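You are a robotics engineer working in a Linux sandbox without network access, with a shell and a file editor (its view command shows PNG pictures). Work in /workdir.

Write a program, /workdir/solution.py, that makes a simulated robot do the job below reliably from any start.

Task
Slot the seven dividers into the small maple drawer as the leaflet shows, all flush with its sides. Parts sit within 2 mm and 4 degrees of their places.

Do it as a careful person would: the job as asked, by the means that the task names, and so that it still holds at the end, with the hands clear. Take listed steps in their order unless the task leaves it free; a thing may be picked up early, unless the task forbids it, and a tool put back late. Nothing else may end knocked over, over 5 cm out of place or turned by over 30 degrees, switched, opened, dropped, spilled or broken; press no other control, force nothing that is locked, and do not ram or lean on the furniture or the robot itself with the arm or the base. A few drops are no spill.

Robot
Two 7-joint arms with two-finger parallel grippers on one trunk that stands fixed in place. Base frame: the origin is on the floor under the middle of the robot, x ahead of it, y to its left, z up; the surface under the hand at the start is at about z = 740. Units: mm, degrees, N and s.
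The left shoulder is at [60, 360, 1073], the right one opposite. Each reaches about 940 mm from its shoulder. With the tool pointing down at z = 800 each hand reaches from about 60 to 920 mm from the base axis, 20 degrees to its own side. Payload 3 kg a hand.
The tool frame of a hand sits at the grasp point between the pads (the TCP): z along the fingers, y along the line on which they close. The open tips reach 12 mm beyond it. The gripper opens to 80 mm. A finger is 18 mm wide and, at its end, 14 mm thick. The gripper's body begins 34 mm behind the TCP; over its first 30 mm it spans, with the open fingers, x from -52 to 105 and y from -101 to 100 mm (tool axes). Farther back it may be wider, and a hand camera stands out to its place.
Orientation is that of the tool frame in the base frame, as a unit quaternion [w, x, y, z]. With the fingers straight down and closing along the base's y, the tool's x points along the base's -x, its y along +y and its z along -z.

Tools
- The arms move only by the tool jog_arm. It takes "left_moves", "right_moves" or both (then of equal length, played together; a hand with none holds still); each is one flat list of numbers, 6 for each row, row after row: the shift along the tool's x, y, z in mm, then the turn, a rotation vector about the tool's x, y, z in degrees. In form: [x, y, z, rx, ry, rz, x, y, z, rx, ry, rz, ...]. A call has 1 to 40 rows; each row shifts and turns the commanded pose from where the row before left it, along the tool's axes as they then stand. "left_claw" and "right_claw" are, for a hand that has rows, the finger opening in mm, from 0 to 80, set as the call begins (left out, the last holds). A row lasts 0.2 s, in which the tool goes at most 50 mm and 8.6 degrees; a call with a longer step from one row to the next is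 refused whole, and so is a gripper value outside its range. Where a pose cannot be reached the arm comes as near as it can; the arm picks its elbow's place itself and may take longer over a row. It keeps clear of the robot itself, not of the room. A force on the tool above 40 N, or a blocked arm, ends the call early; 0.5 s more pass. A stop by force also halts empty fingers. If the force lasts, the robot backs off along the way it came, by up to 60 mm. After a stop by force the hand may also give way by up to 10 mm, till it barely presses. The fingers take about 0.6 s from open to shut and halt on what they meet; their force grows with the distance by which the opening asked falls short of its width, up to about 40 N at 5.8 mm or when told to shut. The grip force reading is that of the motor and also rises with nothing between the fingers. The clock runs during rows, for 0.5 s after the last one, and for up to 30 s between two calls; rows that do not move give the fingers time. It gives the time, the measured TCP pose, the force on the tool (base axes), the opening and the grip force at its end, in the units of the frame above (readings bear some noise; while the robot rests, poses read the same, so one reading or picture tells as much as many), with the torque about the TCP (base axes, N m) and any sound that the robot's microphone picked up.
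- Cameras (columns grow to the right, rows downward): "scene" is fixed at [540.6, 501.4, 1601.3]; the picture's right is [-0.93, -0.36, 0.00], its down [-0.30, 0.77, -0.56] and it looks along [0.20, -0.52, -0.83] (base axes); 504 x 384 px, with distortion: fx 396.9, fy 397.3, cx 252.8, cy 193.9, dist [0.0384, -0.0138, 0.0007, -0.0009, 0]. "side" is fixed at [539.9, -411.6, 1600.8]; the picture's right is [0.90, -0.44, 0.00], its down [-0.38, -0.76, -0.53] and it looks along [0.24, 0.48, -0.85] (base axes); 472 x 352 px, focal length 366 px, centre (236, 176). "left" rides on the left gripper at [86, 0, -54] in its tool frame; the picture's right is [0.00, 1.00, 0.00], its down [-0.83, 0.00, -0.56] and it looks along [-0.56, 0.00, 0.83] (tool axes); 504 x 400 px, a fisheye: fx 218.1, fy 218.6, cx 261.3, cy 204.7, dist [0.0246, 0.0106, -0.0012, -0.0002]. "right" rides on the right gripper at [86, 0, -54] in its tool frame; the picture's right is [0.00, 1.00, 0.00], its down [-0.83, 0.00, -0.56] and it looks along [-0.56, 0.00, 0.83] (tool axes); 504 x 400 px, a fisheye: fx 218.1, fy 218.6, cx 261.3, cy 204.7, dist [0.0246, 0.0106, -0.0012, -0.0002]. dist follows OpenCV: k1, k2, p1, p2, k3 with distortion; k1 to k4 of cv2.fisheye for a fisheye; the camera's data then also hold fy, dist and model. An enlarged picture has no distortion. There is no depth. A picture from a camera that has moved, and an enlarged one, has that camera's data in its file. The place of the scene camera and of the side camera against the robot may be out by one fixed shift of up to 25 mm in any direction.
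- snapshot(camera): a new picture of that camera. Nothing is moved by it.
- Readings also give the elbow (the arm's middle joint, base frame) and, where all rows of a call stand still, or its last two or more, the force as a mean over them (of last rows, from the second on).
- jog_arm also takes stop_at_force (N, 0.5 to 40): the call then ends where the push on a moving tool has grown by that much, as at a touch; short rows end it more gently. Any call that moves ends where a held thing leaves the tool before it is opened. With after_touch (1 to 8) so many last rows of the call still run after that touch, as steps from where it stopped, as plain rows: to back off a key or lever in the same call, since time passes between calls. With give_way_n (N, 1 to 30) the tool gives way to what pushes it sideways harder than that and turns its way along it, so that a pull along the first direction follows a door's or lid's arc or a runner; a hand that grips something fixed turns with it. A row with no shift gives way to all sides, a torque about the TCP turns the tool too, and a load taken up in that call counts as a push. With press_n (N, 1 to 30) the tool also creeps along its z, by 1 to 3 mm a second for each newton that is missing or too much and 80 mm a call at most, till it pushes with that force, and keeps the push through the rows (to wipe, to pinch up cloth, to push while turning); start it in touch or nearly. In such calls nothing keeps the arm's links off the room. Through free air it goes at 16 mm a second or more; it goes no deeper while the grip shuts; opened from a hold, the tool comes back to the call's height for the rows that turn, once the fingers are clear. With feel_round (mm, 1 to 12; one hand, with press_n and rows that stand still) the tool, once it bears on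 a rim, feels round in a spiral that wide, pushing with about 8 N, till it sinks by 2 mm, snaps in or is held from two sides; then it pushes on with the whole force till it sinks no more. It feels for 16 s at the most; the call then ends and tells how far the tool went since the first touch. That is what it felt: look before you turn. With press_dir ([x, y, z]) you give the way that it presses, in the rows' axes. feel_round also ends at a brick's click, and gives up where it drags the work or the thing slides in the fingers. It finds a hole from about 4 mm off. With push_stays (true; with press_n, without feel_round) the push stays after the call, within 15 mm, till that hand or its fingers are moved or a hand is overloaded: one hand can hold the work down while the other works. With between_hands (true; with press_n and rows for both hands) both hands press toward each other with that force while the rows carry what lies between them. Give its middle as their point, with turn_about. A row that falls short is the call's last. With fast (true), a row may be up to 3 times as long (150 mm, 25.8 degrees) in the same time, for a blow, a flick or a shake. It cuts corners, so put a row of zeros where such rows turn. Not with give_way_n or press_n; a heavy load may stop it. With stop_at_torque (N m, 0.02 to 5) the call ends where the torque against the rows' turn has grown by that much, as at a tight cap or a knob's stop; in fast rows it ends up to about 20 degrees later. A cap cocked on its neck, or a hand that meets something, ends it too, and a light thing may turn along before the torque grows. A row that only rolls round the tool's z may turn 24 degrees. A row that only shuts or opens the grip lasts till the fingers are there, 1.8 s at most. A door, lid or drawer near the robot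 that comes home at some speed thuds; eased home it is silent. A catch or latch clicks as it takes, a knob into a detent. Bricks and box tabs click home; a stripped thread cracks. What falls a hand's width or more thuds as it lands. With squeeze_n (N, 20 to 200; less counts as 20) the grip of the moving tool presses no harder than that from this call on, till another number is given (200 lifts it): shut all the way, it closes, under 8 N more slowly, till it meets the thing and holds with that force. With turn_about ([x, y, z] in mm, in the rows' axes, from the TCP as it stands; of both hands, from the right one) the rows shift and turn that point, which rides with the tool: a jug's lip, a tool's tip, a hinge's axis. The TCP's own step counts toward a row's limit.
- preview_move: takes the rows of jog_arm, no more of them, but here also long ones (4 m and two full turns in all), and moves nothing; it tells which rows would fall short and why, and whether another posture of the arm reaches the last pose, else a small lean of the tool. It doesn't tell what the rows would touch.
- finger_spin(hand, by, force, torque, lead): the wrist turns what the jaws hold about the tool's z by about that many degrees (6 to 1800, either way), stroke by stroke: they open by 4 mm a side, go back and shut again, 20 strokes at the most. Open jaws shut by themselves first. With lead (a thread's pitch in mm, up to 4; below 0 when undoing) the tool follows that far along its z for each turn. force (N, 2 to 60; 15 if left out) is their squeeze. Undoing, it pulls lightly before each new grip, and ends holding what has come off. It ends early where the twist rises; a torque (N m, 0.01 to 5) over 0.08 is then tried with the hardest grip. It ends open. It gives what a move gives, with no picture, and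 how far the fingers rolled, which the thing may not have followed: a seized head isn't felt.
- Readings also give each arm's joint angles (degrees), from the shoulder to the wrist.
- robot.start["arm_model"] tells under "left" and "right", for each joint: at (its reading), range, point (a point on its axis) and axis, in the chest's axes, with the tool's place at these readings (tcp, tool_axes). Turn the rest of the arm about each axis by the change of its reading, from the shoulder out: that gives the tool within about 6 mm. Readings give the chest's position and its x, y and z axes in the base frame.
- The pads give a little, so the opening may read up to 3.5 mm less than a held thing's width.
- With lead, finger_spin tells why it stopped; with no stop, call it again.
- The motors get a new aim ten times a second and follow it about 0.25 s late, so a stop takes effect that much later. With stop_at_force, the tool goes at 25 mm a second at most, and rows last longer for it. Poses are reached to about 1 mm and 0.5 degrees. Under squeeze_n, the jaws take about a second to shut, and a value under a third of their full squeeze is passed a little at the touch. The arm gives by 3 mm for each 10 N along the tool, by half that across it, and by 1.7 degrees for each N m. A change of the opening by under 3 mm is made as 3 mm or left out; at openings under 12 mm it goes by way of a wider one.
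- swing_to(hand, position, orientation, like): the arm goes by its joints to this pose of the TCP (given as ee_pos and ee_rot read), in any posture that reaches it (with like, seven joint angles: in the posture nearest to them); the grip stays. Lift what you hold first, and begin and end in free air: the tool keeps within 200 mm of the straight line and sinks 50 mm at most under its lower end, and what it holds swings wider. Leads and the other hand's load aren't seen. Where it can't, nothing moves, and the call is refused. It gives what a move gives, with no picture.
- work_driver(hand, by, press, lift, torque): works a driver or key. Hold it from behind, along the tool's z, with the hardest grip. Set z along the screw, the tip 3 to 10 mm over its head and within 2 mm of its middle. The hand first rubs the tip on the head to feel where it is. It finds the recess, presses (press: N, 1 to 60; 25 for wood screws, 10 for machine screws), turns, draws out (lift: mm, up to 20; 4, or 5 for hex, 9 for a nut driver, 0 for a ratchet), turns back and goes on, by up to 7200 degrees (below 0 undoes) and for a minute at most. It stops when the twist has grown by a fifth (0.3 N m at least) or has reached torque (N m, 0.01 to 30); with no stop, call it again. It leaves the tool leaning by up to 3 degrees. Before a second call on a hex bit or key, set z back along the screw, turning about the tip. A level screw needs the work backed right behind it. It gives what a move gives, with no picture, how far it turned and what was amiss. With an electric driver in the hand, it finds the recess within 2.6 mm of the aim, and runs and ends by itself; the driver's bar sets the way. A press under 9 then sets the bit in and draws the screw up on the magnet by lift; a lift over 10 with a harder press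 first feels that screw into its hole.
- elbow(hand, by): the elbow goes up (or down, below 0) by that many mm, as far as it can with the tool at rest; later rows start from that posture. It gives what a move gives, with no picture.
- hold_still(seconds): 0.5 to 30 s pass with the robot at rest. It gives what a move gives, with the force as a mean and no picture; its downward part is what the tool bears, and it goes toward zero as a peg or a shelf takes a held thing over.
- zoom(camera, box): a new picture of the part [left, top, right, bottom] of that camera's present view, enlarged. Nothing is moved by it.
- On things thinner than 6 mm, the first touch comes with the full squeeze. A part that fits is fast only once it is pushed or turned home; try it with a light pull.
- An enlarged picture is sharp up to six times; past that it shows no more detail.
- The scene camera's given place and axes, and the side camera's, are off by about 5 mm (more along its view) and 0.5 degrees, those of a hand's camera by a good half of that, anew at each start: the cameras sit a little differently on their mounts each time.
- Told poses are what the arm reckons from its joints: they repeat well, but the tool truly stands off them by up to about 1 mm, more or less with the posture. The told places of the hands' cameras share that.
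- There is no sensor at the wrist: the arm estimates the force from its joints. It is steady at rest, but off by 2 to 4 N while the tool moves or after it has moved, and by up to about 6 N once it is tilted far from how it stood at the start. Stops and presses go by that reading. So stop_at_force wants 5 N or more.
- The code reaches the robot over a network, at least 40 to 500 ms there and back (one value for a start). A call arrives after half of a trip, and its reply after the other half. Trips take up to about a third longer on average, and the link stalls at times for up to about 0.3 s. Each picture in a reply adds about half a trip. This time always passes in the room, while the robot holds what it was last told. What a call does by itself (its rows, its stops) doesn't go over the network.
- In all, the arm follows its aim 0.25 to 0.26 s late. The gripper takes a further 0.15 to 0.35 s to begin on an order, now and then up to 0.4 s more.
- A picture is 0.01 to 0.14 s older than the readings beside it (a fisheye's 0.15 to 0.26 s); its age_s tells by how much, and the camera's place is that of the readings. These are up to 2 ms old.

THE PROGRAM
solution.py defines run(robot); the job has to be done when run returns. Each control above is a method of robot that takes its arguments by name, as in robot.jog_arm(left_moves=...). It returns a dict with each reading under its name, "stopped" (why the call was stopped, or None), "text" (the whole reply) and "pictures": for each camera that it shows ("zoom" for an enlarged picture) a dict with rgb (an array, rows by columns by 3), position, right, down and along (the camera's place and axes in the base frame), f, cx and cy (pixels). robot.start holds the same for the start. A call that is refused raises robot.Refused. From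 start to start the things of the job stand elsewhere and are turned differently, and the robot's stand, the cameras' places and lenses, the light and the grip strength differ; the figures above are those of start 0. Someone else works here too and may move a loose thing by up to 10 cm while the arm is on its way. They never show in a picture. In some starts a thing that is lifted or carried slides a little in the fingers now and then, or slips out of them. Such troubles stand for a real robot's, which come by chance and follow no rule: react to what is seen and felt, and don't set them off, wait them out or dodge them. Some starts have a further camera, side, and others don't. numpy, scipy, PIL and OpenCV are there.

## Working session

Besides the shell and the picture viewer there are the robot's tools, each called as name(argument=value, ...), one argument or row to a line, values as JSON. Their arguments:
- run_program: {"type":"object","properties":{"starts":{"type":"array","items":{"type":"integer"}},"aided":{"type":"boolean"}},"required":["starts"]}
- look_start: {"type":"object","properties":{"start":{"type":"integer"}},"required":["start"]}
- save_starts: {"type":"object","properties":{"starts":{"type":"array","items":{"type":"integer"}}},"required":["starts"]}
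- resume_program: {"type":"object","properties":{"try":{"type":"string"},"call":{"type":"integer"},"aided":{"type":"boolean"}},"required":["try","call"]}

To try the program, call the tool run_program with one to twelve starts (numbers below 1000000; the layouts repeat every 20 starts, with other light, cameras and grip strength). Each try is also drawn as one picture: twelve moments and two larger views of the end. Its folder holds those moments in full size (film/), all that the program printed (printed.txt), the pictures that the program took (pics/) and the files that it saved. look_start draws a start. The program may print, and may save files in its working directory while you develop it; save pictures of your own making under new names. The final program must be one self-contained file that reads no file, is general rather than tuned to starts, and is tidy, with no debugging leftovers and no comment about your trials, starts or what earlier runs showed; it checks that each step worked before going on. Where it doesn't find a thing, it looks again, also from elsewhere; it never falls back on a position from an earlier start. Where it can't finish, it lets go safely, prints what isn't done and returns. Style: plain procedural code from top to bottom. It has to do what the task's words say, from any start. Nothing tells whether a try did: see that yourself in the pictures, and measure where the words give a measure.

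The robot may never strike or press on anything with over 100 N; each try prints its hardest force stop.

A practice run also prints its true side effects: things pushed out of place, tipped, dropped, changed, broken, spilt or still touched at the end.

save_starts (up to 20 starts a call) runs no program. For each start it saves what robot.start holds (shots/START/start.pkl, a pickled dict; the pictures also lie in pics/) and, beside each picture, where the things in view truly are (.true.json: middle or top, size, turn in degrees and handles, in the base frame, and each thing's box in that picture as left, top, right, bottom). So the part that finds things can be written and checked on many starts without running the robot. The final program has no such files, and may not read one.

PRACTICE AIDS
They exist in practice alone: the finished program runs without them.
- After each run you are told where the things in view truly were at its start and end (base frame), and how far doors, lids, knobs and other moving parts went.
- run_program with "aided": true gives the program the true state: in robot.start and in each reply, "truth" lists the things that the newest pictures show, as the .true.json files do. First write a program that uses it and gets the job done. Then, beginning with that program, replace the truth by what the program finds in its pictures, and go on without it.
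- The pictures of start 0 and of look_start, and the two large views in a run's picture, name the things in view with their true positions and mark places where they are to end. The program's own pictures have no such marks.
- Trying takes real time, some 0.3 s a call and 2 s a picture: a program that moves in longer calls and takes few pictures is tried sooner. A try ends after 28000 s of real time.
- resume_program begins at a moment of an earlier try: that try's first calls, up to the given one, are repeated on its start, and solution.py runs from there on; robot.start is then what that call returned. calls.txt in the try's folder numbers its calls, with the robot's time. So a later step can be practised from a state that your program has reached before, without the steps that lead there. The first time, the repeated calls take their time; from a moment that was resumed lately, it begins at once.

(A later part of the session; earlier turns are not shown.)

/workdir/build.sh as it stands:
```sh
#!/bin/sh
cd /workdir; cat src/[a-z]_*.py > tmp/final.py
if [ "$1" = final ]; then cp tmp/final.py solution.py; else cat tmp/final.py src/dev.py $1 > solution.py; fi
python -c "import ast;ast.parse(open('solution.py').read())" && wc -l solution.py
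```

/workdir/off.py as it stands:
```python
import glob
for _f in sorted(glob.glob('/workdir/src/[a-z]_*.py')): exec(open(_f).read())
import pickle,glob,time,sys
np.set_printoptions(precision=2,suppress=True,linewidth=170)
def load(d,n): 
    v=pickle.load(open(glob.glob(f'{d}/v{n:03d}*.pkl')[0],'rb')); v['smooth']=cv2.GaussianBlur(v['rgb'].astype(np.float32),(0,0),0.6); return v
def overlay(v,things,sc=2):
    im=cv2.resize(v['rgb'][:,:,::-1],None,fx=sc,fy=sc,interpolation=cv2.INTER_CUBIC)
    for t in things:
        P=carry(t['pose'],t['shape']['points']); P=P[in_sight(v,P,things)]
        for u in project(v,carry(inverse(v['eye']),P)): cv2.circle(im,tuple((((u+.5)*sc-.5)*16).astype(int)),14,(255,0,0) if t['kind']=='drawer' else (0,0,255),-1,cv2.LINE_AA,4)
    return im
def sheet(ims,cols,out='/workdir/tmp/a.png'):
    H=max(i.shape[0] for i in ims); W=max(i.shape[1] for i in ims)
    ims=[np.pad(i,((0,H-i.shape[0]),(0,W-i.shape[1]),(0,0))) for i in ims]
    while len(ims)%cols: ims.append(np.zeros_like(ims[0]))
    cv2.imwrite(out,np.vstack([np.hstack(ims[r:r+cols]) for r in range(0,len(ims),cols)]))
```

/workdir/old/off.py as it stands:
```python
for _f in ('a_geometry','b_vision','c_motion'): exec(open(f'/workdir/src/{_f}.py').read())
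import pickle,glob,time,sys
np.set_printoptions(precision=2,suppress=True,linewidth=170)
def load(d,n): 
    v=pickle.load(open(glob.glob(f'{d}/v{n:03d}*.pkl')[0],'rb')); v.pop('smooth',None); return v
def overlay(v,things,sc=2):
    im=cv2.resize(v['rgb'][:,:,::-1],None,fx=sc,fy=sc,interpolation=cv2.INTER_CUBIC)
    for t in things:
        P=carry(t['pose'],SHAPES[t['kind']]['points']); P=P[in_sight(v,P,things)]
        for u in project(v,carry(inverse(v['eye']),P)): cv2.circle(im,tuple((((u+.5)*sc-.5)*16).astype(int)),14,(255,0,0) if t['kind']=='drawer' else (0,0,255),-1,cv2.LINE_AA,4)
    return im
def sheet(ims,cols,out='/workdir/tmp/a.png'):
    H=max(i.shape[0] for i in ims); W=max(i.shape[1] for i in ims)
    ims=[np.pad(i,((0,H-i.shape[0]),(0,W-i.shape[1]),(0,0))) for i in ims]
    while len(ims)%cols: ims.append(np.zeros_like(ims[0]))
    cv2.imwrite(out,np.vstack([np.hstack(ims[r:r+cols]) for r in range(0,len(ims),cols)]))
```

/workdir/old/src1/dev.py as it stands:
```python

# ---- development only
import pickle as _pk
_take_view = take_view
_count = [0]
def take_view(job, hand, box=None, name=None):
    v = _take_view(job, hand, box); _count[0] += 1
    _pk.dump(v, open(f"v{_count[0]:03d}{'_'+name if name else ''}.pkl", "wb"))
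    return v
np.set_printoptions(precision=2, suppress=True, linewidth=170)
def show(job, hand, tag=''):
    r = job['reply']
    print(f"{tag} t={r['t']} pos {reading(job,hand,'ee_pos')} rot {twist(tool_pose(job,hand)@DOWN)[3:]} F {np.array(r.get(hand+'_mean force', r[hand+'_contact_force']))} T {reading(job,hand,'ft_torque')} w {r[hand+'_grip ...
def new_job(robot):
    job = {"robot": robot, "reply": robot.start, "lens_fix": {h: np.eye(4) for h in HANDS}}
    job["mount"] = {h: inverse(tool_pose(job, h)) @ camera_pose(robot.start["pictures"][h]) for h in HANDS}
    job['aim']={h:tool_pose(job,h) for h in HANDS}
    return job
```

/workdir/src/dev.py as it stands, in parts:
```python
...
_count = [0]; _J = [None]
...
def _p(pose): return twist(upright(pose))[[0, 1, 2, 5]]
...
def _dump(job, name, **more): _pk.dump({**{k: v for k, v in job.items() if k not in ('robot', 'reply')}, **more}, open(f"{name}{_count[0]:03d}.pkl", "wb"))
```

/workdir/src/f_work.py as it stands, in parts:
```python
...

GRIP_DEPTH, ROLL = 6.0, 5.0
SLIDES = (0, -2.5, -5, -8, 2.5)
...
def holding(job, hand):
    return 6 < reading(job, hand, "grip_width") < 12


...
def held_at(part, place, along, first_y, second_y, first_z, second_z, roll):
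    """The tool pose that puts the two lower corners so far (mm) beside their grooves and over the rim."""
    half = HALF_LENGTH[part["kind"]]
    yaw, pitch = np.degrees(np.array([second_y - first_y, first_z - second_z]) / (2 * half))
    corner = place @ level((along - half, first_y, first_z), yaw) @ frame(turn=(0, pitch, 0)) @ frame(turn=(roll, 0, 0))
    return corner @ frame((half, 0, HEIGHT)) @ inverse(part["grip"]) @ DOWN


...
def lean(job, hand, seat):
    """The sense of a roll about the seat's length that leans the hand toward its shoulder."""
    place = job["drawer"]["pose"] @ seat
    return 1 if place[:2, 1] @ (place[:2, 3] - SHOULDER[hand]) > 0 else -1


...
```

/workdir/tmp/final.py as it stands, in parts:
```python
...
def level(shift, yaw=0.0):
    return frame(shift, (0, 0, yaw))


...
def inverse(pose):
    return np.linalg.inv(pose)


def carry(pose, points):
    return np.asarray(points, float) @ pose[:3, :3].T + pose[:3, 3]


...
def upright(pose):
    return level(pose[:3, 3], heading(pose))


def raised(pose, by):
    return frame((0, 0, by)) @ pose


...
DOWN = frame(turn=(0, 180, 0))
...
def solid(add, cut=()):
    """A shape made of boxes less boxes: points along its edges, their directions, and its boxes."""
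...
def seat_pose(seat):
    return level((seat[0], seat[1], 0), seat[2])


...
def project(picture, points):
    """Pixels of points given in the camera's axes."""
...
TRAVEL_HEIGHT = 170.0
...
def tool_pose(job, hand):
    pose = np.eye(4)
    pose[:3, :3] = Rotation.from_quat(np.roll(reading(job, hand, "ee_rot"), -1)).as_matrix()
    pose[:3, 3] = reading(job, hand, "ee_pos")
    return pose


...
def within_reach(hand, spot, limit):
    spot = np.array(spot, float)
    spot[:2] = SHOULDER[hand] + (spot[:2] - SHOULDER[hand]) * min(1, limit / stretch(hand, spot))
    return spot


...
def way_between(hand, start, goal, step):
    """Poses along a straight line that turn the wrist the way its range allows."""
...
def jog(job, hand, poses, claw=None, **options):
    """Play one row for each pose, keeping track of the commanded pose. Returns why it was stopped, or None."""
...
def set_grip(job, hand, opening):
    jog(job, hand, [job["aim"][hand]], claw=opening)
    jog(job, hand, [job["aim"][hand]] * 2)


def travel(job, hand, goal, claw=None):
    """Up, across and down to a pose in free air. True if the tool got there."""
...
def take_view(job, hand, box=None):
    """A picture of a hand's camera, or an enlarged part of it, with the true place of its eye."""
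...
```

View /workdir/tmp/a.png

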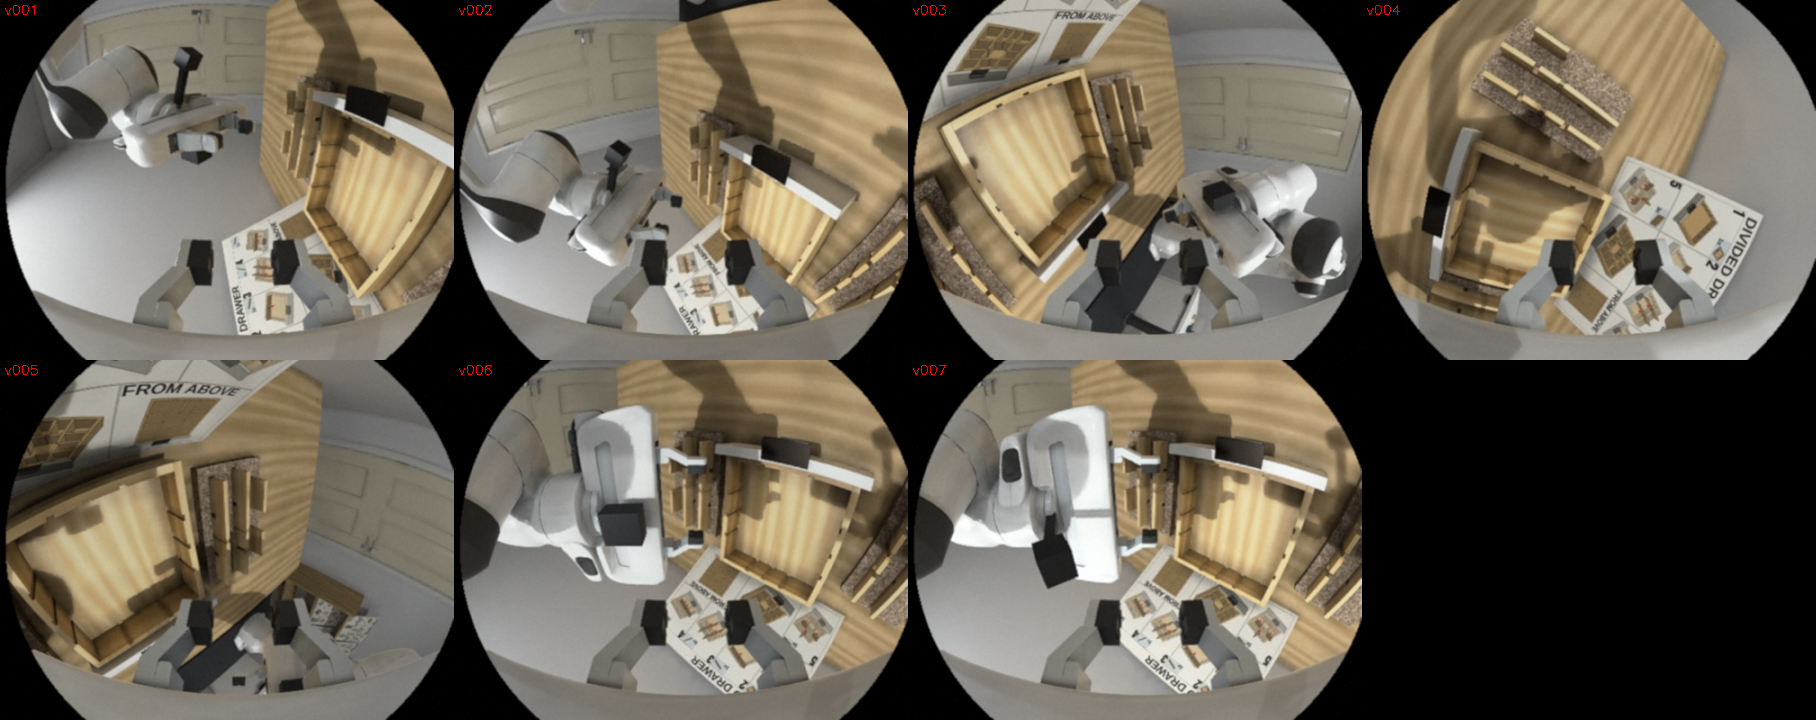

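```bash
cd /workdir && cat > t_grip.py <<'EOF'
from off import *
def boxes(h):
    f=[[[-9,9],[h,h+14],[-10,12]],[[-11,11],[h+3,h+27],[-34,-10]]]
    return f+[[x,[-y[1],-y[0]],z] for x,y,z in f]+[[[-22,22],[-101,101],[-90,-37]],[[-52,-22],[-18,18],[-90,-50]],[[68,105],[-16,16],[-80,-42]],[[22,90],[-6,6],[-105,-70]],[[-45,45],[-45,45],[-200,-100]]]
ims=[]
for n,w in ((1,55),(2,55),(3,55),(6,70),(7,70)):
    v=load('runs/013_start19',n); pose=v['grippers'][1][0]; sc=3
    im=cv2.resize(v['rgb'][:,:,::-1],None,fx=sc,fy=sc,interpolation=cv2.INTER_CUBIC); U=[]
    for b in boxes(w/2):
        P=carry(pose,solid([b])['points']); u=project(v,carry(inverse(v['eye']),P)); U.append(u)
        for q in u: cv2.circle(im,tuple((((q+.5)*sc-.5)*16).astype(int)),16,(0,0,255),-1,cv2.LINE_AA,4)
    c=(np.concatenate(U[:7]).mean(0)*sc).astype(int); c=np.clip(c,310,[1512-310,1200-310]); ims.append(im[c[1]-310:c[1]+310,c[0]-310:c[0]+310])
sheet(ims,3)
EOF
python t_grip.py
```

```text
(no output)
```

View /workdir/tmp/a.png

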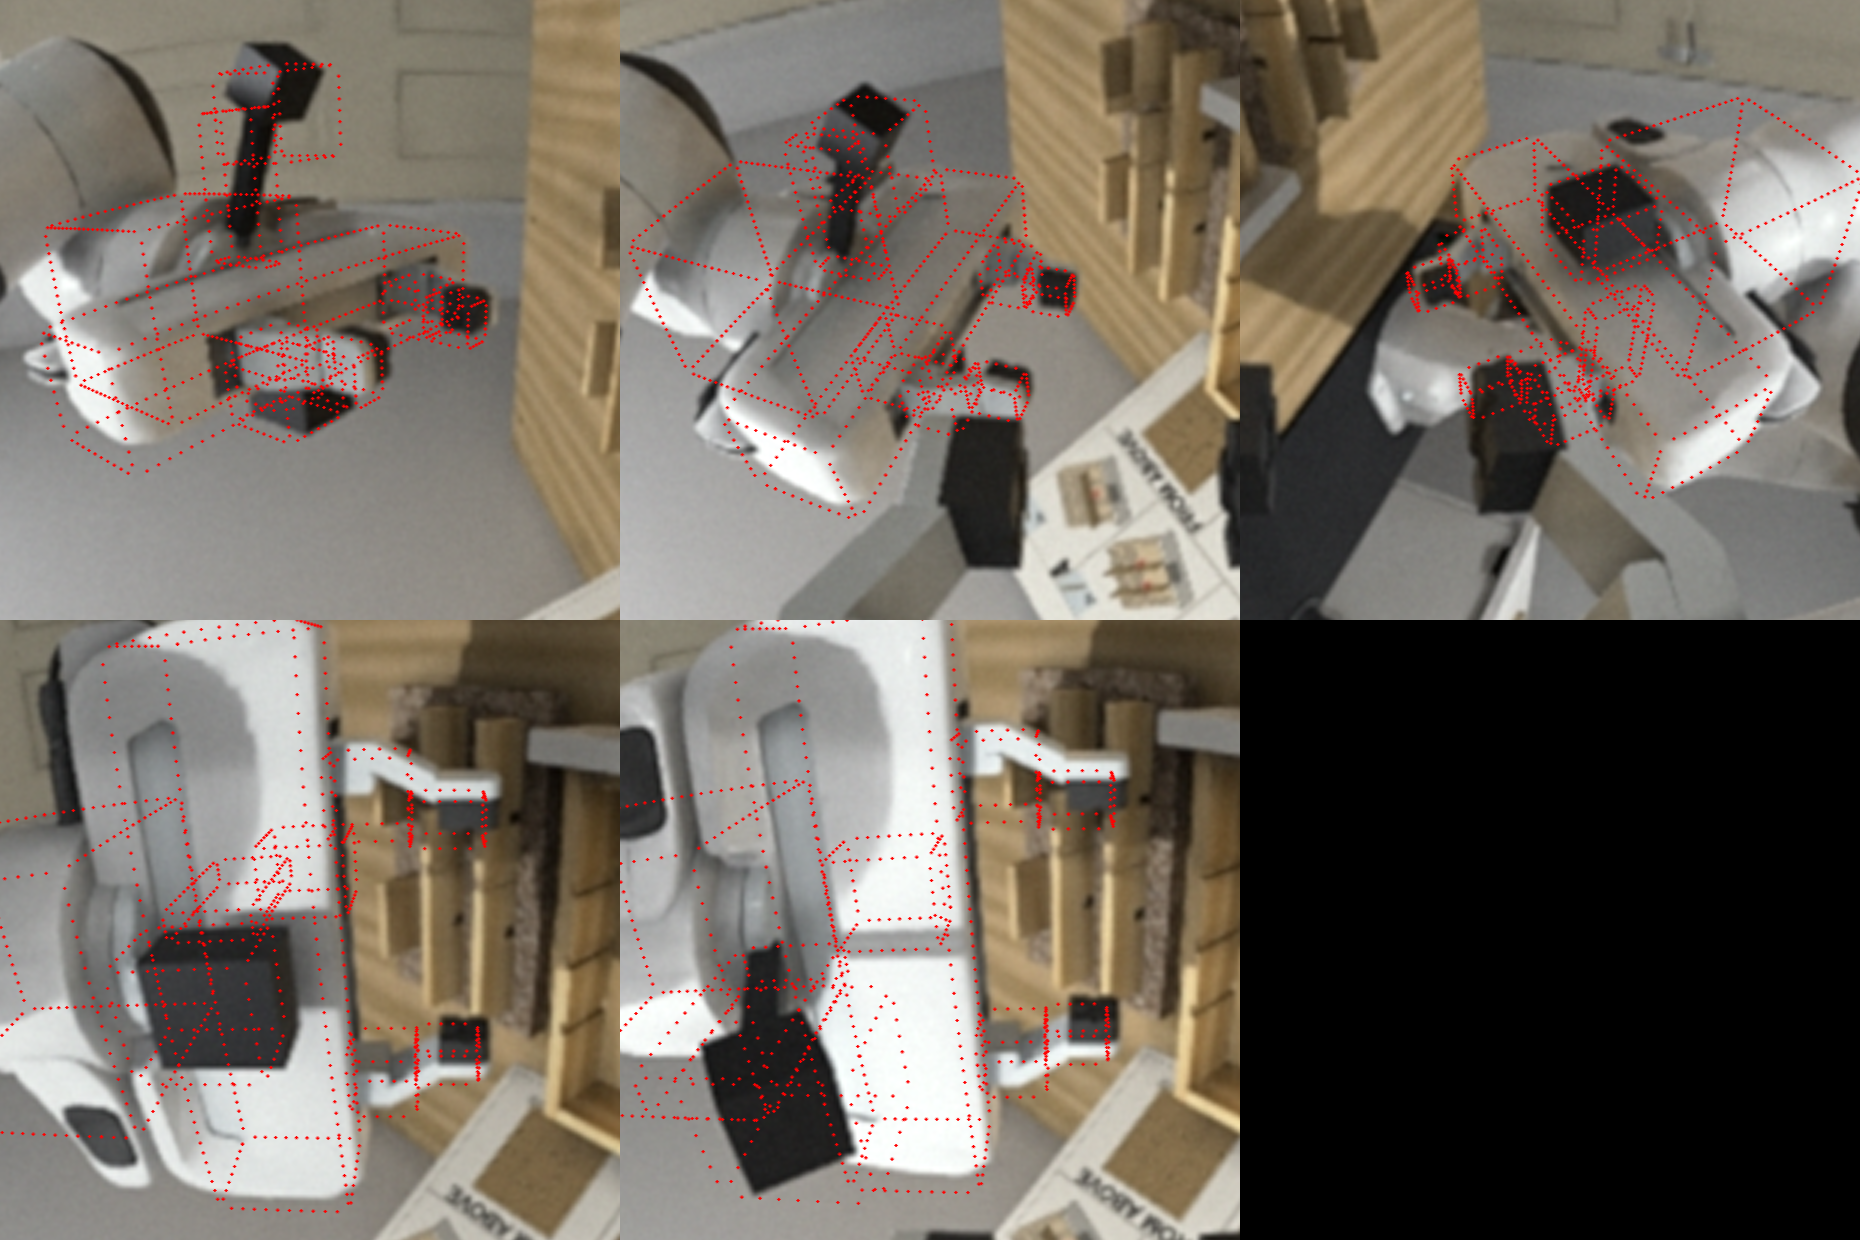

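```bash
cd /workdir && sed -i 's/^GRIP_DEPTH, ROLL = 6.0, 5.0/GRIP_DEPTH, ROLL = 10.0, 5.0/; s/^SLIDES = .*/SLIDES = (0, -2.5, -5, -7.5, -10, -12.5, 2.5)/' src/f_work.py && cat > src/x9.py <<'EOF'
_R = {}
def look_aside(job, hand, step): pass
_slot_in9 = slot_in
def slot_in(job, hand, part, seat):
    if not _R:
        _R['rng'] = rng = np.random.default_rng(int(abs(job['drawer']['pose'][0, 3] * 1000))); _R['k'] = rng.choice([0, 1, 2, 3, 4, 4, 4]); _R['n'] = 0
    rng = _R['rng']; _R['n'] += 1
    if _R['n'] <= _R['k']: return _slot_in9(job, hand, part, seat)
    goal = held_at(part, upright(job['drawer']['pose']) @ seat, 2, 0, 0, 28, 36, lean(job, hand, seat) * ROLL)
    here, top = job['aim'][hand], job['table'] + TRAVEL_HEIGHT; goals = [raised(p, top - p[2, 3]) for p in (here, goal)] + [goal]; poses = []
    for a, b in zip([here] + goals, goals): poses += way_between(hand, a, b, 40) + [b]
    u = rng.uniform(); i = int(rng.integers(2, len(poses) - 2)) if u < .65 else len(poses)
    if u > .85: poses.append(raised(goal, -rng.uniform(5, 24))); i += 1
    jog(job, hand, poses[:i]); print('DROP', part['kind'], round(u, 2), i, len(poses))
    jog(job, hand, (poses[i:] + poses[-1:] * 5)[:4], claw=14); set_grip(job, hand, 0); set_grip(job, hand, 0)
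    return False
def survey(job, hand, part, step):
    lost = tool_pose(job, hand); print('!! LOST', holding(job, hand), _p(lost @ DOWN), 'seat', _p(job['drawer']['pose'] @ seat_pose(step['seat'])))
    if holding(job, hand): return False
    _dump(job, 'L', step=step, part=part, lost=lost, hand=hand); _stats.setdefault('lost', []).append((part['kind'], _count[0]))
    travel(job, hand, raised(lost, job['table'] + 220 - lost[2, 3]), claw=0)
    x, y = lost[:2, 3]; views = []
    for dx, dy, yaw in ((-130, 0, 0), (-20, 100, 0), (-20, -100, 0), (50, 50, -75), (50, -50, 75)):
        travel(job, hand, level(within_reach(hand, (x + dx, y + dy, job['table'] + 200), 750), yaw) @ DOWN); views.append(take_view(job, hand))
    _R['lost'] = _R.get('lost', 0) + 1; _R['skip'] = _R.get('skip', []) + [step]
    return _R['lost'] < 3
_refill9 = refill; _plan9 = plan
def refill(thing, parts):
    _refill9(thing, [p for p in parts if thing['kind'] != 'drawer' or not any(p[1] == s['seat'] for s in _R.get('skip', []))])
def plan(job):
    real = job['drawer']['parts']; job['drawer']['parts'] = real + [(s['part'][0], s['seat']) for s in _R.get('skip', [])]
    steps = _plan9(job); job['drawer']['parts'] = real
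    return steps
def push_back(job): pass
EOF
./build.sh src/x9.py
```

```text
1044 solution.py
```

run_program(
  starts=[41,42,43,44,45,46,47,53,54,55,57,58],
)

```text
start 41: the program ran to its end; ended at 208 s after 110 calls; force stops 0; side effects: none; picture: runs/014_start41/film.png
truly, at the start (base frame, mm): small maple drawer middle [587.0, -71.0, 782.0], turned -91.0 degrees; cross divider middle [569.0, 157.0, 773.0], turned -10.0 degrees; long divider middle [578.0, 211.0, 773.0], turned -10.0 degrees; long divider middle [595.0, -315.0, 773.0], turned 0.0 degrees; cross divider middle [595.0, -260.0, 773.0], turned 0.0 degrees; short divider middle [529.0, 275.0, 773.0], turned -10.0 degrees; short divider middle [535.0, -370.0, 773.0], turned 0.0 degrees; short divider middle [655.0, -370.0, 773.0], turned 0.0 degrees; right divider board middle [595.0, -315.0, 751.0], turned -90.0 degrees; left divider board middle [578.0, 211.0, 751.0], turned -100.0 degrees
truly, at the end (base frame, mm): small maple drawer middle [587.0, -71.0, 782.0], turned -91.0 degrees; cross divider middle [678.0, -47.0, 784.0], turned -79.0 degrees; long divider middle [630.0, -40.0, 790.0], turned -6.0 degrees; long divider middle [614.0, -153.0, 781.0], turned -1.0 degrees; cross divider middle [595.0, -260.0, 773.0], turned 0.0 degrees; short divider middle [529.0, 275.0, 773.0], turned -10.0 degrees; short divider middle [535.0, -370.0, 773.0], turned 0.0 degrees; short divider middle [655.0, -370.0, 773.0], turned 0.0 degrees; drawer leaflet middle [861.0, -96.0, 873.0], turned -89.0 degrees; right divider board middle [595.0, -315.0, 751.0], turned -90.0 degrees; left divider board middle [578.0, 211.0, 751.0], turned -100.0 degrees
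##########################################################################################################################################################################################################################################################################################################################################################################################################################################################################################################################################################################################################################################################################################################################################################################################################################################################################################################################################################################################################################################################################################################################################################################################################################################################################################################################################################################################################################################################################################################################################################################################################################################################################################################################################################################################################################################################################################################################################################################################################################################################################################################################################################################################################################################################################################################################################################################################################################################################################################
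stats {'enter': 0, 'entered': 0, 'lost': [('cross up', 14), ('long', 21), ('long', 28)]} real 191 cpu 14

start 42: the program ran to its end; ended at 272 s after 151 calls; force stops 0; side effects: none; picture: runs/014_start42/film.png
truly, at the start (base frame, mm): small maple drawer middle [681.0, -29.0, 782.0], turned -90.0 degrees; cross divider middle [695.0, 160.0, 773.0], turned 0.0 degrees; long divider middle [695.0, 215.0, 773.0], turned 0.0 degrees; long divider middle [685.0, -288.0, 773.0], turned -2.0 degrees; cross divider middle [687.0, -233.0, 773.0], turned -2.0 degrees; short divider middle [635.0, 270.0, 773.0], turned 0.0 degrees; short divider middle [623.0, -341.0, 773.0], turned -2.0 degrees; short divider middle [743.0, -346.0, 773.0], turned -2.0 degrees; left divider board middle [695.0, 215.0, 751.0], turned -90.0 degrees; right divider board middle [685.0, -288.0, 751.0], turned -92.0 degrees
truly, at the end (base frame, mm): small maple drawer middle [634.0, -29.0, 782.0], turned -90.0 degrees; cross divider middle [706.0, -28.0, 775.0], turned -90.0 degrees; long divider middle [693.0, 215.0, 773.0], turned 0.0 degrees; long divider middle [675.0, -65.0, 797.0], turned 8.0 degrees; cross divider middle [689.0, -233.0, 773.0], turned -2.0 degrees; short divider middle [635.0, 270.0, 773.0], turned 0.0 degrees; short divider middle [623.0, -341.0, 773.0], turned -2.0 degrees; short divider middle [743.0, -346.0, 773.0], turned -2.0 degrees; right divider board middle [685.0, -288.0, 751.0], turned -92.0 degrees; drawer leaflet middle [960.0, -88.0, 873.0], turned -94.0 degrees; left divider board middle [695.0, 215.0, 751.0], turned -90.0 degrees
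########################################################################################################################################################################################################################################################################################################################################################################################################################################################################################################################################################################################################################################################################################################################################################################################################################################################################################################################################################################################################################################################################################################################################################################################################################################################################################################################################################################################################################################################################################################################################################################################################################################################################################################################################################################################################################################################################################################################################################################################################################################################################################################################################################################################################################################################################################################################################################################################################################################################################################
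stats {'enter': 1, 'entered': 1, 'lost': [('long', 31), ('long', 38), ('cross down', 45)]} real 267 cpu 24

start 43: the program ran to its end; ended at 312 s after 166 calls; force stops 0; side effects: none; picture: runs/014_start43/film.png
truly, at the start (base frame, mm): small maple drawer middle [734.0, 67.0, 782.0], turned -91.0 degrees; cross divider middle [742.0, 261.0, 773.0], turned -1.0 degrees; long divider middle [743.0, 316.0, 773.0], turned -1.0 degrees; long divider middle [736.0, -216.0, 773.0], turned -5.0 degrees; cross divider middle [741.0, -161.0, 773.0], turned -5.0 degrees; short divider middle [684.0, 372.0, 773.0], turned -1.0 degrees; short divider middle [671.0, -265.0, 773.0], turned -5.0 degrees; short divider middle [791.0, -277.0, 773.0], turned -5.0 degrees; left divider board middle [743.0, 316.0, 751.0], turned -91.0 degrees; right divider board middle [736.0, -216.0, 751.0], turned -95.0 degrees
truly, at the end (base frame, mm): small maple drawer middle [573.0, 71.0, 782.0], turned -91.0 degrees; cross divider middle [646.0, 69.0, 776.0], turned -91.0 degrees; long divider middle [596.0, 115.0, 775.0], turned -1.0 degrees; long divider middle [611.0, 2.0, 799.0], turned -22.0 degrees; cross divider middle [550.0, 1.0, 794.0], turned 117.0 degrees; short divider middle [683.0, 373.0, 773.0], turned -1.0 degrees; short divider middle [672.0, -265.0, 773.0], turned -5.0 degrees; short divider middle [791.0, -276.0, 773.0], turned -5.0 degrees; left divider board middle [743.0, 317.0, 751.0], turned -91.0 degrees; drawer leaflet middle [1012.0, 106.0, 873.0], turned -92.0 degrees
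#######################################################################################################################################################################################################################################################################################################################################################################################################################################################################################################################################################################################################################################################################################################################################################################################################################################################################################################################################################################################################################################################################################################################################################################################################################################################################################################################################################################################################################################################################################################################################################################################################################################################################################################################################################################################################################################################################################################################################################################################################################################################################################################################################################################################################################################################################################################################################################################################################################################################################################
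stats {'enter': 2, 'entered': 2, 'lost': [('long', 36), ('cross down', 43), ('short', 50)]} real 344 cpu 20

start 44: the program ran to its end; ended at 264 s after 148 calls; force stops 0; side effects: none; picture: runs/014_start44/film.png
truly, at the start (base frame, mm): small maple drawer middle [591.0, 137.0, 782.0], turned -86.0 degrees; cross divider middle [595.0, 369.0, 773.0], turned 6.0 degrees; long divider middle [590.0, 424.0, 773.0], turned 6.0 degrees; long divider middle [595.0, -123.0, 773.0], turned -5.0 degrees; cross divider middle [600.0, -68.0, 773.0], turned -5.0 degrees; short divider middle [524.0, 472.0, 773.0], turned 6.0 degrees; short divider middle [531.0, -173.0, 773.0], turned -5.0 degrees; short divider middle [650.0, -183.0, 773.0], turned -5.0 degrees; right divider board middle [595.0, -123.0, 751.0], turned -95.0 degrees; left divider board middle [590.0, 424.0, 751.0], turned -84.0 degrees
truly, at the end (base frame, mm): small maple drawer middle [591.0, 136.0, 782.0], turned -86.0 degrees; cross divider middle [664.0, 141.0, 775.0], turned -86.0 degrees; long divider middle [586.0, 468.0, 786.0], turned 15.0 degrees; long divider middle [593.0, -122.0, 773.0], turned -5.0 degrees; cross divider middle [562.0, 133.0, 775.0], turned -86.0 degrees; short divider middle [524.0, 475.0, 774.0], turned 6.0 degrees; short divider middle [530.0, -173.0, 773.0], turned -5.0 degrees; short divider middle [650.0, -183.0, 773.0], turned -5.0 degrees; right divider board middle [595.0, -123.0, 751.0], turned -95.0 degrees; drawer leaflet middle [871.0, 142.0, 873.0], turned -90.0 degrees
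#############################################################################################################################################################################################################################################################################################################################################################################################################################################################################################################################################################################################################################################################################################################################################################################################################################################################################################################################################################################################################################################################################################################################################################################################################################################################################################################################################################################################################################################################################################################################################################################################################################################################################################################################################################################################################################################################################################################################################################################################################################################################################################################################################################################################################################################################################################################################################################################################################################################################################################
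stats {'enter': 2, 'entered': 2, 'lost': [('long', 24), ('long', 31), ('short', 48)]} real 303 cpu 21

start 45: the program ran to its end; ended at 270 s after 143 calls; force stops 0; side effects: none; picture: runs/014_start45/film.png
truly, at the start (base frame, mm): small maple drawer middle [698.0, 51.0, 782.0], turned -87.0 degrees; cross divider middle [694.0, 259.0, 773.0], turned -1.0 degrees; long divider middle [694.0, 314.0, 773.0], turned -1.0 degrees; long divider middle [688.0, -209.0, 773.0], turned -3.0 degrees; cross divider middle [691.0, -154.0, 773.0], turned -3.0 degrees; short divider middle [635.0, 369.0, 773.0], turned -1.0 degrees; short divider middle [625.0, -260.0, 773.0], turned -3.0 degrees; short divider middle [745.0, -267.0, 773.0], turned -3.0 degrees; left divider board middle [694.0, 314.0, 751.0], turned -91.0 degrees; right divider board middle [688.0, -209.0, 751.0], turned -93.0 degrees
truly, at the end (base frame, mm): small maple drawer middle [697.0, 52.0, 782.0], turned -86.0 degrees; cross divider middle [770.0, 56.0, 775.0], turned -86.0 degrees; long divider middle [697.0, 249.0, 766.0], turned 0.0 degrees; long divider middle [688.0, -209.0, 773.0], turned -3.0 degrees; cross divider middle [673.0, 10.0, 786.0], turned 63.0 degrees; short divider middle [635.0, 369.0, 773.0], turned -1.0 degrees; short divider middle [625.0, -260.0, 773.0], turned -3.0 degrees; short divider middle [745.0, -267.0, 773.0], turned -3.0 degrees; right divider board middle [688.0, -209.0, 751.0], turned -93.0 degrees; drawer leaflet middle [973.0, 50.0, 873.0], turned -90.0 degrees; left divider board middle [694.0, 314.0, 751.0], turned -91.0 degrees
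########################################################################################################################################################################################################################################################################################################################################################################################################################################################################################################################################################################################################################################################################################################################################################################################################################################################################################################################################################################################################################################################################################################################################################################################################################################################################################################################################################################################################################################################################################################################################################################################################################################################################################################################################################################################################################################################################################################################################################################################################################################################################################################################################################################################################################################################################################################################################################################################################################################################################################
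stats {'enter': 2, 'entered': 1, 'lost': [('long', 30), ('long', 37), ('cross down', 44)]} real 280 cpu 20

start 46: the program ran to its end; ended at 364 s after 167 calls; force stops 0; side effects: none; picture: runs/014_start46/film.png
truly, at the start (base frame, mm): small maple drawer middle [737.0, 89.0, 782.0], turned -94.0 degrees; cross divider middle [728.0, 318.0, 773.0], turned 1.0 degrees; long divider middle [727.0, 373.0, 773.0], turned 1.0 degrees; long divider middle [745.0, -165.0, 773.0], turned 0.0 degrees; cross divider middle [745.0, -110.0, 773.0], turned 0.0 degrees; short divider middle [666.0, 427.0, 773.0], turned 1.0 degrees; short divider middle [685.0, -220.0, 773.0], turned 0.0 degrees; short divider middle [805.0, -220.0, 773.0], turned 0.0 degrees; right divider board middle [745.0, -165.0, 751.0], turned -90.0 degrees; left divider board middle [727.0, 373.0, 751.0], turned -89.0 degrees
truly, at the end (base frame, mm): small maple drawer middle [553.0, 99.0, 782.0], turned -93.0 degrees; cross divider middle [626.0, 95.0, 775.0], turned -93.0 degrees; long divider middle [578.0, 143.0, 775.0], turned -3.0 degrees; long divider middle [746.0, -165.0, 773.0], turned 0.0 degrees; cross divider middle [743.0, -110.0, 773.0], turned 0.0 degrees; short divider middle [570.0, 179.0, 807.0], turned -59.0 degrees; short divider middle [685.0, -220.0, 773.0], turned 0.0 degrees; short divider middle [805.0, -220.0, 773.0], turned 0.0 degrees; left divider board middle [727.0, 373.0, 751.0], turned -89.0 degrees; right divider board middle [745.0, -165.0, 751.0], turned -90.0 degrees; drawer leaflet middle [1024.0, 135.0, 873.0], turned -91.0 degrees
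#######################################################################################################################################################################################################################################################################################################################################################################################################################################################################################################################################################################################################################################################################################################################################################################################################################################################################################################################################################################################################################################################################################################################################################################################################################################################################################################################################################################################################################################################################################################################################################################################################################################################################################################################################################################################################################################################################################################################################################################################################################################################################################################################################################################################################################################################################################################################################################################################################################################################################################
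stats {'enter': 2, 'entered': 2, 'lost': [('long', 36), ('cross down', 43), ('short', 50)]} real 373 cpu 21

start 47: the program ran to its end; ended at 447 s after 226 calls; force stops 0; side effects: none; picture: runs/014_start47/film.png
truly, at the start (base frame, mm): small maple drawer middle [681.0, 166.0, 782.0], turned -94.0 degrees; cross divider middle [695.0, 360.0, 773.0], turned 0.0 degrees; long divider middle [695.0, 415.0, 773.0], turned 0.0 degrees; long divider middle [696.0, -115.0, 773.0], turned -3.0 degrees; cross divider middle [699.0, -61.0, 773.0], turned -3.0 degrees; short divider middle [635.0, 470.0, 773.0], turned 0.0 degrees; short divider middle [634.0, -167.0, 773.0], turned -3.0 degrees; short divider middle [754.0, -173.0, 773.0], turned -3.0 degrees; right divider board middle [696.0, -115.0, 751.0], turned -93.0 degrees; left divider board middle [695.0, 415.0, 751.0], turned -90.0 degrees
truly, at the end (base frame, mm): small maple drawer middle [623.0, 173.0, 782.0], turned -94.0 degrees; cross divider middle [696.0, 168.0, 775.0], turned -94.0 degrees; long divider middle [648.0, 216.0, 775.0], turned -4.0 degrees; long divider middle [642.0, 127.0, 775.0], turned -4.0 degrees; cross divider middle [594.0, 175.0, 775.0], turned -94.0 degrees; short divider middle [634.0, 470.0, 773.0], turned 0.0 degrees; short divider middle [638.0, 89.0, 778.0], turned 39.0 degrees; short divider middle [759.0, -173.0, 782.0], turned -2.0 degrees; left divider board middle [695.0, 415.0, 751.0], turned -90.0 degrees; drawer leaflet middle [970.0, 131.0, 873.0], turned -89.0 degrees
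###########################################################################################################################################################################################################################################################################################################################################################################################################################################################################################################################################################################################################################################################################################################################################################################################################################################################################################################################################################################################################################################################################################################################################################################################################################################################################################################################################################################################################################################################################################################################################################################################################################################################################################################################################################################################################################################################################################################################################################################################################################################################################################################################################################################################################################################################################################################################################################################################################################################################################################
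stats {'enter': 5, 'entered': 4, 'lost': [('short', 62), ('short', 69), ('short', 76)]} real 562 cpu 32

start 53: the program ran to its end; ended at 282 s after 130 calls; force stops 0; side effects: none; picture: runs/014_start53/film.png
truly, at the start (base frame, mm): small maple drawer middle [642.0, 119.0, 782.0], turned -91.0 degrees; cross divider middle [630.0, 319.0, 773.0], turned 0.0 degrees; long divider middle [630.0, 374.0, 773.0], turned 0.0 degrees; long divider middle [633.0, -156.0, 773.0], turned -2.0 degrees; cross divider middle [635.0, -101.0, 773.0], turned -2.0 degrees; short divider middle [570.0, 429.0, 773.0], turned 0.0 degrees; short divider middle [572.0, -209.0, 773.0], turned -2.0 degrees; short divider middle [692.0, -212.0, 773.0], turned -2.0 degrees; right divider board middle [633.0, -156.0, 751.0], turned -92.0 degrees; left divider board middle [630.0, 374.0, 751.0], turned -90.0 degrees
truly, at the end (base frame, mm): small maple drawer middle [642.0, 118.0, 782.0], turned -91.0 degrees; cross divider middle [715.0, 142.0, 784.0], turned -84.0 degrees; long divider middle [660.0, 137.0, 800.0], turned -2.0 degrees; long divider middle [669.0, 68.0, 804.0], turned -2.0 degrees; cross divider middle [635.0, -101.0, 773.0], turned -2.0 degrees; short divider middle [570.0, 429.0, 773.0], turned 0.0 degrees; short divider middle [572.0, -209.0, 773.0], turned -2.0 degrees; short divider middle [692.0, -212.0, 773.0], turned -2.0 degrees; drawer leaflet middle [927.0, 79.0, 873.0], turned -90.0 degrees; right divider board middle [633.0, -156.0, 751.0], turned -92.0 degrees; left divider board middle [630.0, 374.0, 751.0], turned -90.0 degrees
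##########################################################################################################################################################################################################################################################################################################################################################################################################################################################################################################################################################################################################################################################################################################################################################################################################################################################################################################################################################################################################################################################################################################################################################################################################################################################################################################################################################################################################################################################################################################################################################################################################################################################################################################################################################################################################################################################################################################################################################################################################################################################################################################################################################################################################################################################################################################################################################################################################################################################################################
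stats {'enter': 0, 'entered': 0, 'lost': [('cross up', 24), ('long', 31), ('long', 38)]} real 242 cpu 24

start 54: the program crashed; ended at 144 s after 75 calls; force stops 0; side effects: none; picture: runs/014_start54/film.png
truly, at the start (base frame, mm): small maple drawer middle [794.0, 33.0, 782.0], turned -86.0 degrees; cross divider middle [791.0, 255.0, 773.0], turned 0.0 degrees; long divider middle [792.0, 310.0, 773.0], turned 0.0 degrees; long divider middle [795.0, -215.0, 773.0], turned 0.0 degrees; cross divider middle [795.0, -160.0, 773.0], turned 0.0 degrees; short divider middle [732.0, 365.0, 773.0], turned 0.0 degrees; short divider middle [735.0, -270.0, 773.0], turned 0.0 degrees; short divider middle [855.0, -270.0, 773.0], turned 0.0 degrees; right divider board middle [795.0, -215.0, 751.0], turned -90.0 degrees; left divider board middle [792.0, 310.0, 751.0], turned -90.0 degrees
truly, at the end (base frame, mm): small maple drawer middle [602.0, 20.0, 782.0], turned -86.0 degrees; cross divider middle [775.0, 185.0, 744.0], turned 0.0 degrees; long divider middle [793.0, 310.0, 774.0], turned 0.0 degrees; long divider middle [795.0, -215.0, 773.0], turned 0.0 degrees; cross divider middle [795.0, -160.0, 773.0], turned 0.0 degrees; short divider middle [732.0, 365.0, 773.0], turned 0.0 degrees; short divider middle [735.0, -270.0, 773.0], turned 0.0 degrees; short divider middle [855.0, -270.0, 773.0], turned 0.0 degrees; left divider board middle [792.0, 310.0, 751.0], turned -90.0 degrees; drawer leaflet middle [1073.0, 50.0, 873.0], turned -90.0 degrees
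##############################################################################################################################################################################################################################################################################################################################################################################################################################################################################################################################################################################################################################################################################################################################################################################################################################################################################################################################################################################################################################################################################################################################################################################################################################
stats {'enter': 0, 'entered': 0, 'lost': [('cross up', 16)]} real 141 cpu 13
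Traceback (most recent call last):
  File "solution.py", line 1006, in run
    try: _run(robot)
         ~~~~^^^^^^^
  File "solution.py", line 917, in run
    if not slot_in(job, hand, part, seat_pose(step["seat"])):
           ~~~~~~~^^^^^^^^^^^^^^^^^^^^^^^^^^^^^^^^^^^^^^^^^^
  File "solution.py", line 1025, in slot_in
    jog(job, hand, (poses[i:] + poses[-1:] * 5)[:4], claw=14); set_grip(job, hand, 0); set_grip(job, hand, 0)
    ~~~^^^^^^^^^^^^^^^^^^^^^^^^^^^^^^^^^^^^^^^^^^^^^^^^^^^^^^
  File "solution.py", line 941, in jog
    r = _jog(job, hand, poses, claw, **o)
  File "solution.py", line 409, in jog
    job["reply"] = job["robot"].jog_arm(**{f"{hand}_moves": rows}, **options)
                   ~~~~~~~~~~~~~~~~~~~~^^^^^^^^^^^^^^^^^^^^^^^^^^^^^^^^^^^^^^
Refused: row 1 steps farther than a row can; nothing moved

start 55: the program ran to its end; ended at 323 s after 163 calls; force stops 0; side effects: none; picture: runs/014_start55/film.png
truly, at the start (base frame, mm): small maple drawer middle [591.0, 99.0, 782.0], turned -92.0 degrees; cross divider middle [581.0, 311.0, 773.0], turned -4.0 degrees; long divider middle [585.0, 366.0, 773.0], turned -4.0 degrees; long divider middle [590.0, -163.0, 773.0], turned 0.0 degrees; cross divider middle [590.0, -108.0, 773.0], turned 0.0 degrees; short divider middle [529.0, 425.0, 773.0], turned -4.0 degrees; short divider middle [530.0, -218.0, 773.0], turned 0.0 degrees; short divider middle [650.0, -218.0, 773.0], turned 0.0 degrees; right divider board middle [590.0, -163.0, 751.0], turned -90.0 degrees; left divider board middle [585.0, 366.0, 751.0], turned -94.0 degrees; drawer leaflet middle [877.0, 134.0, 873.0], turned -90.0 degrees
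truly, at the end (base frame, mm): small maple drawer middle [590.0, 99.0, 782.0], turned -92.0 degrees; cross divider middle [662.0, 96.0, 776.0], turned -92.0 degrees; long divider middle [609.0, 176.0, 808.0], turned 1.0 degrees; long divider middle [603.0, 49.0, 827.0], turned -5.0 degrees; cross divider middle [589.0, -108.0, 773.0], turned 0.0 degrees; short divider middle [529.0, 425.0, 773.0], turned -4.0 degrees; short divider middle [530.0, -218.0, 773.0], turned 0.0 degrees; short divider middle [650.0, -218.0, 773.0], turned 0.0 degrees; right divider board middle [590.0, -163.0, 751.0], turned -90.0 degrees; left divider board middle [585.0, 366.0, 751.0], turned -94.0 degrees; drawer leaflet middle [877.0, 134.0, 873.0], turned -90.0 degrees
#################################################################################################################################################################################################################################################################################################################################################################################################################################################################################################################################################################################################################################################################################################################################################################################################################################################################################################################################################################################################################################################################################################################################################################################################################################################################################################################################################################################################################################################################################################################################################################################################################################################################################################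#######################################################################################################################################################################################################################################################################################################################################################################################################################################################################################################################################################################################################################################################################################################################################################################################
stats {'enter': 2, 'entered': 1, 'lost': [('long', 40), ('long', 47), ('cross down', 54)]} real 341 cpu 32

start 57: the program ran to its end; ended at 431 s after 216 calls; force stops 0; side effects: none; picture: runs/014_start57/film.png
truly, at the start (base frame, mm): small maple drawer middle [739.0, 87.0, 782.0], turned -94.0 degrees; cross divider middle [723.0, 289.0, 773.0], turned -2.0 degrees; long divider middle [725.0, 344.0, 773.0], turned -2.0 degrees; long divider middle [745.0, -165.0, 773.0], turned 0.0 degrees; cross divider middle [745.0, -110.0, 773.0], turned 0.0 degrees; short divider middle [666.0, 401.0, 773.0], turned -2.0 degrees; short divider middle [685.0, -220.0, 773.0], turned 0.0 degrees; short divider middle [805.0, -220.0, 773.0], turned 0.0 degrees; right divider board middle [745.0, -165.0, 751.0], turned -90.0 degrees; left divider board middle [725.0, 344.0, 751.0], turned -92.0 degrees
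truly, at the end (base frame, mm): small maple drawer middle [552.0, 99.0, 782.0], turned -94.0 degrees; cross divider middle [624.0, 94.0, 776.0], turned -94.0 degrees; long divider middle [577.0, 142.0, 776.0], turned -4.0 degrees; long divider middle [570.0, 52.0, 775.0], turned -4.0 degrees; cross divider middle [523.0, 101.0, 775.0], turned 86.0 degrees; short divider middle [580.0, 180.0, 813.0], turned -94.0 degrees; short divider middle [661.0, 92.0, 812.0], turned -6.0 degrees; short divider middle [699.0, -137.0, 766.0], turned 26.0 degrees; right divider board middle [745.0, -165.0, 751.0], turned -90.0 degrees; drawer leaflet middle [1023.0, 100.0, 873.0], turned -90.0 degrees; left divider board middle [725.0, 344.0, 751.0], turned -92.0 degrees
##############################################################################################################################################################################################################################################################################################################################################################################################################################################################################################################################################################################################################################################################################################################################################################################################################################################################################################################################################################################################################################################################################################################################################################################################################################################################################################################################################################################################################################################################################################################################################################################################################################################################################################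#############################################################################################################################################################################################################################################################################################################################################################################################################################################################################################################################################################################################################################################################################################################################################################################################
stats {'enter': 4, 'entered': 4, 'lost': [('short', 56), ('short', 63), ('short', 70)]} real 534 cpu 29

start 58: the program ran to its end; ended at 23 s after 10 calls; force stops 0; side effects: none; picture: runs/014_start58/film.png
truly, at the start (base frame, mm): small maple drawer middle [605.0, 115.0, 782.0], turned -89.0 degrees; cross divider middle [595.0, 310.0, 773.0], turned 0.0 degrees; long divider middle [595.0, 365.0, 773.0], turned 0.0 degrees; long divider middle [579.0, -160.0, 773.0], turned 3.0 degrees; cross divider middle [576.0, -105.0, 773.0], turned 3.0 degrees; short divider middle [535.0, 420.0, 773.0], turned 0.0 degrees; short divider middle [522.0, -219.0, 773.0], turned 3.0 degrees; short divider middle [642.0, -211.0, 773.0], turned 3.0 degrees; left divider board middle [595.0, 365.0, 751.0], turned -90.0 degrees; right divider board middle [579.0, -160.0, 751.0], turned -87.0 degrees
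truly, at the end (base frame, mm): small maple drawer middle [605.0, 115.0, 782.0], turned -89.0 degrees; cross divider middle [595.0, 310.0, 773.0], turned 0.0 degrees; long divider middle [595.0, 365.0, 773.0], turned 0.0 degrees; long divider middle [579.0, -160.0, 773.0], turned 3.0 degrees; cross divider middle [576.0, -105.0, 773.0], turned 3.0 degrees; short divider middle [535.0, 420.0, 773.0], turned 0.0 degrees; short divider middle [522.0, -219.0, 773.0], turned 3.0 degrees; short divider middle [642.0, -211.0, 773.0], turned 3.0 degrees; right divider board middle [579.0, -160.0, 751.0], turned -87.0 degrees; drawer leaflet middle [873.0, 100.0, 873.0], turned -90.0 degrees; left divider board middle [595.0, 365.0, 751.0], turned -90.0 degrees
#################################################################################################################################################################################################################################################################################################################################################################################################################################################################################################################################################################################################################################################################################################################################################################################################################################################################################################################################################################################################################################################################################################################################################################################################################################################################################################################################################################################################################################################################################################################################################################################################################################################################################################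##################################################################################################################################################################################################################################################################################################################################################################################################################################################################################################################################################################################################################################################################################################################################################################################################################################################
stats {'enter': 0, 'entered': 0} real 48 cpu 11
```

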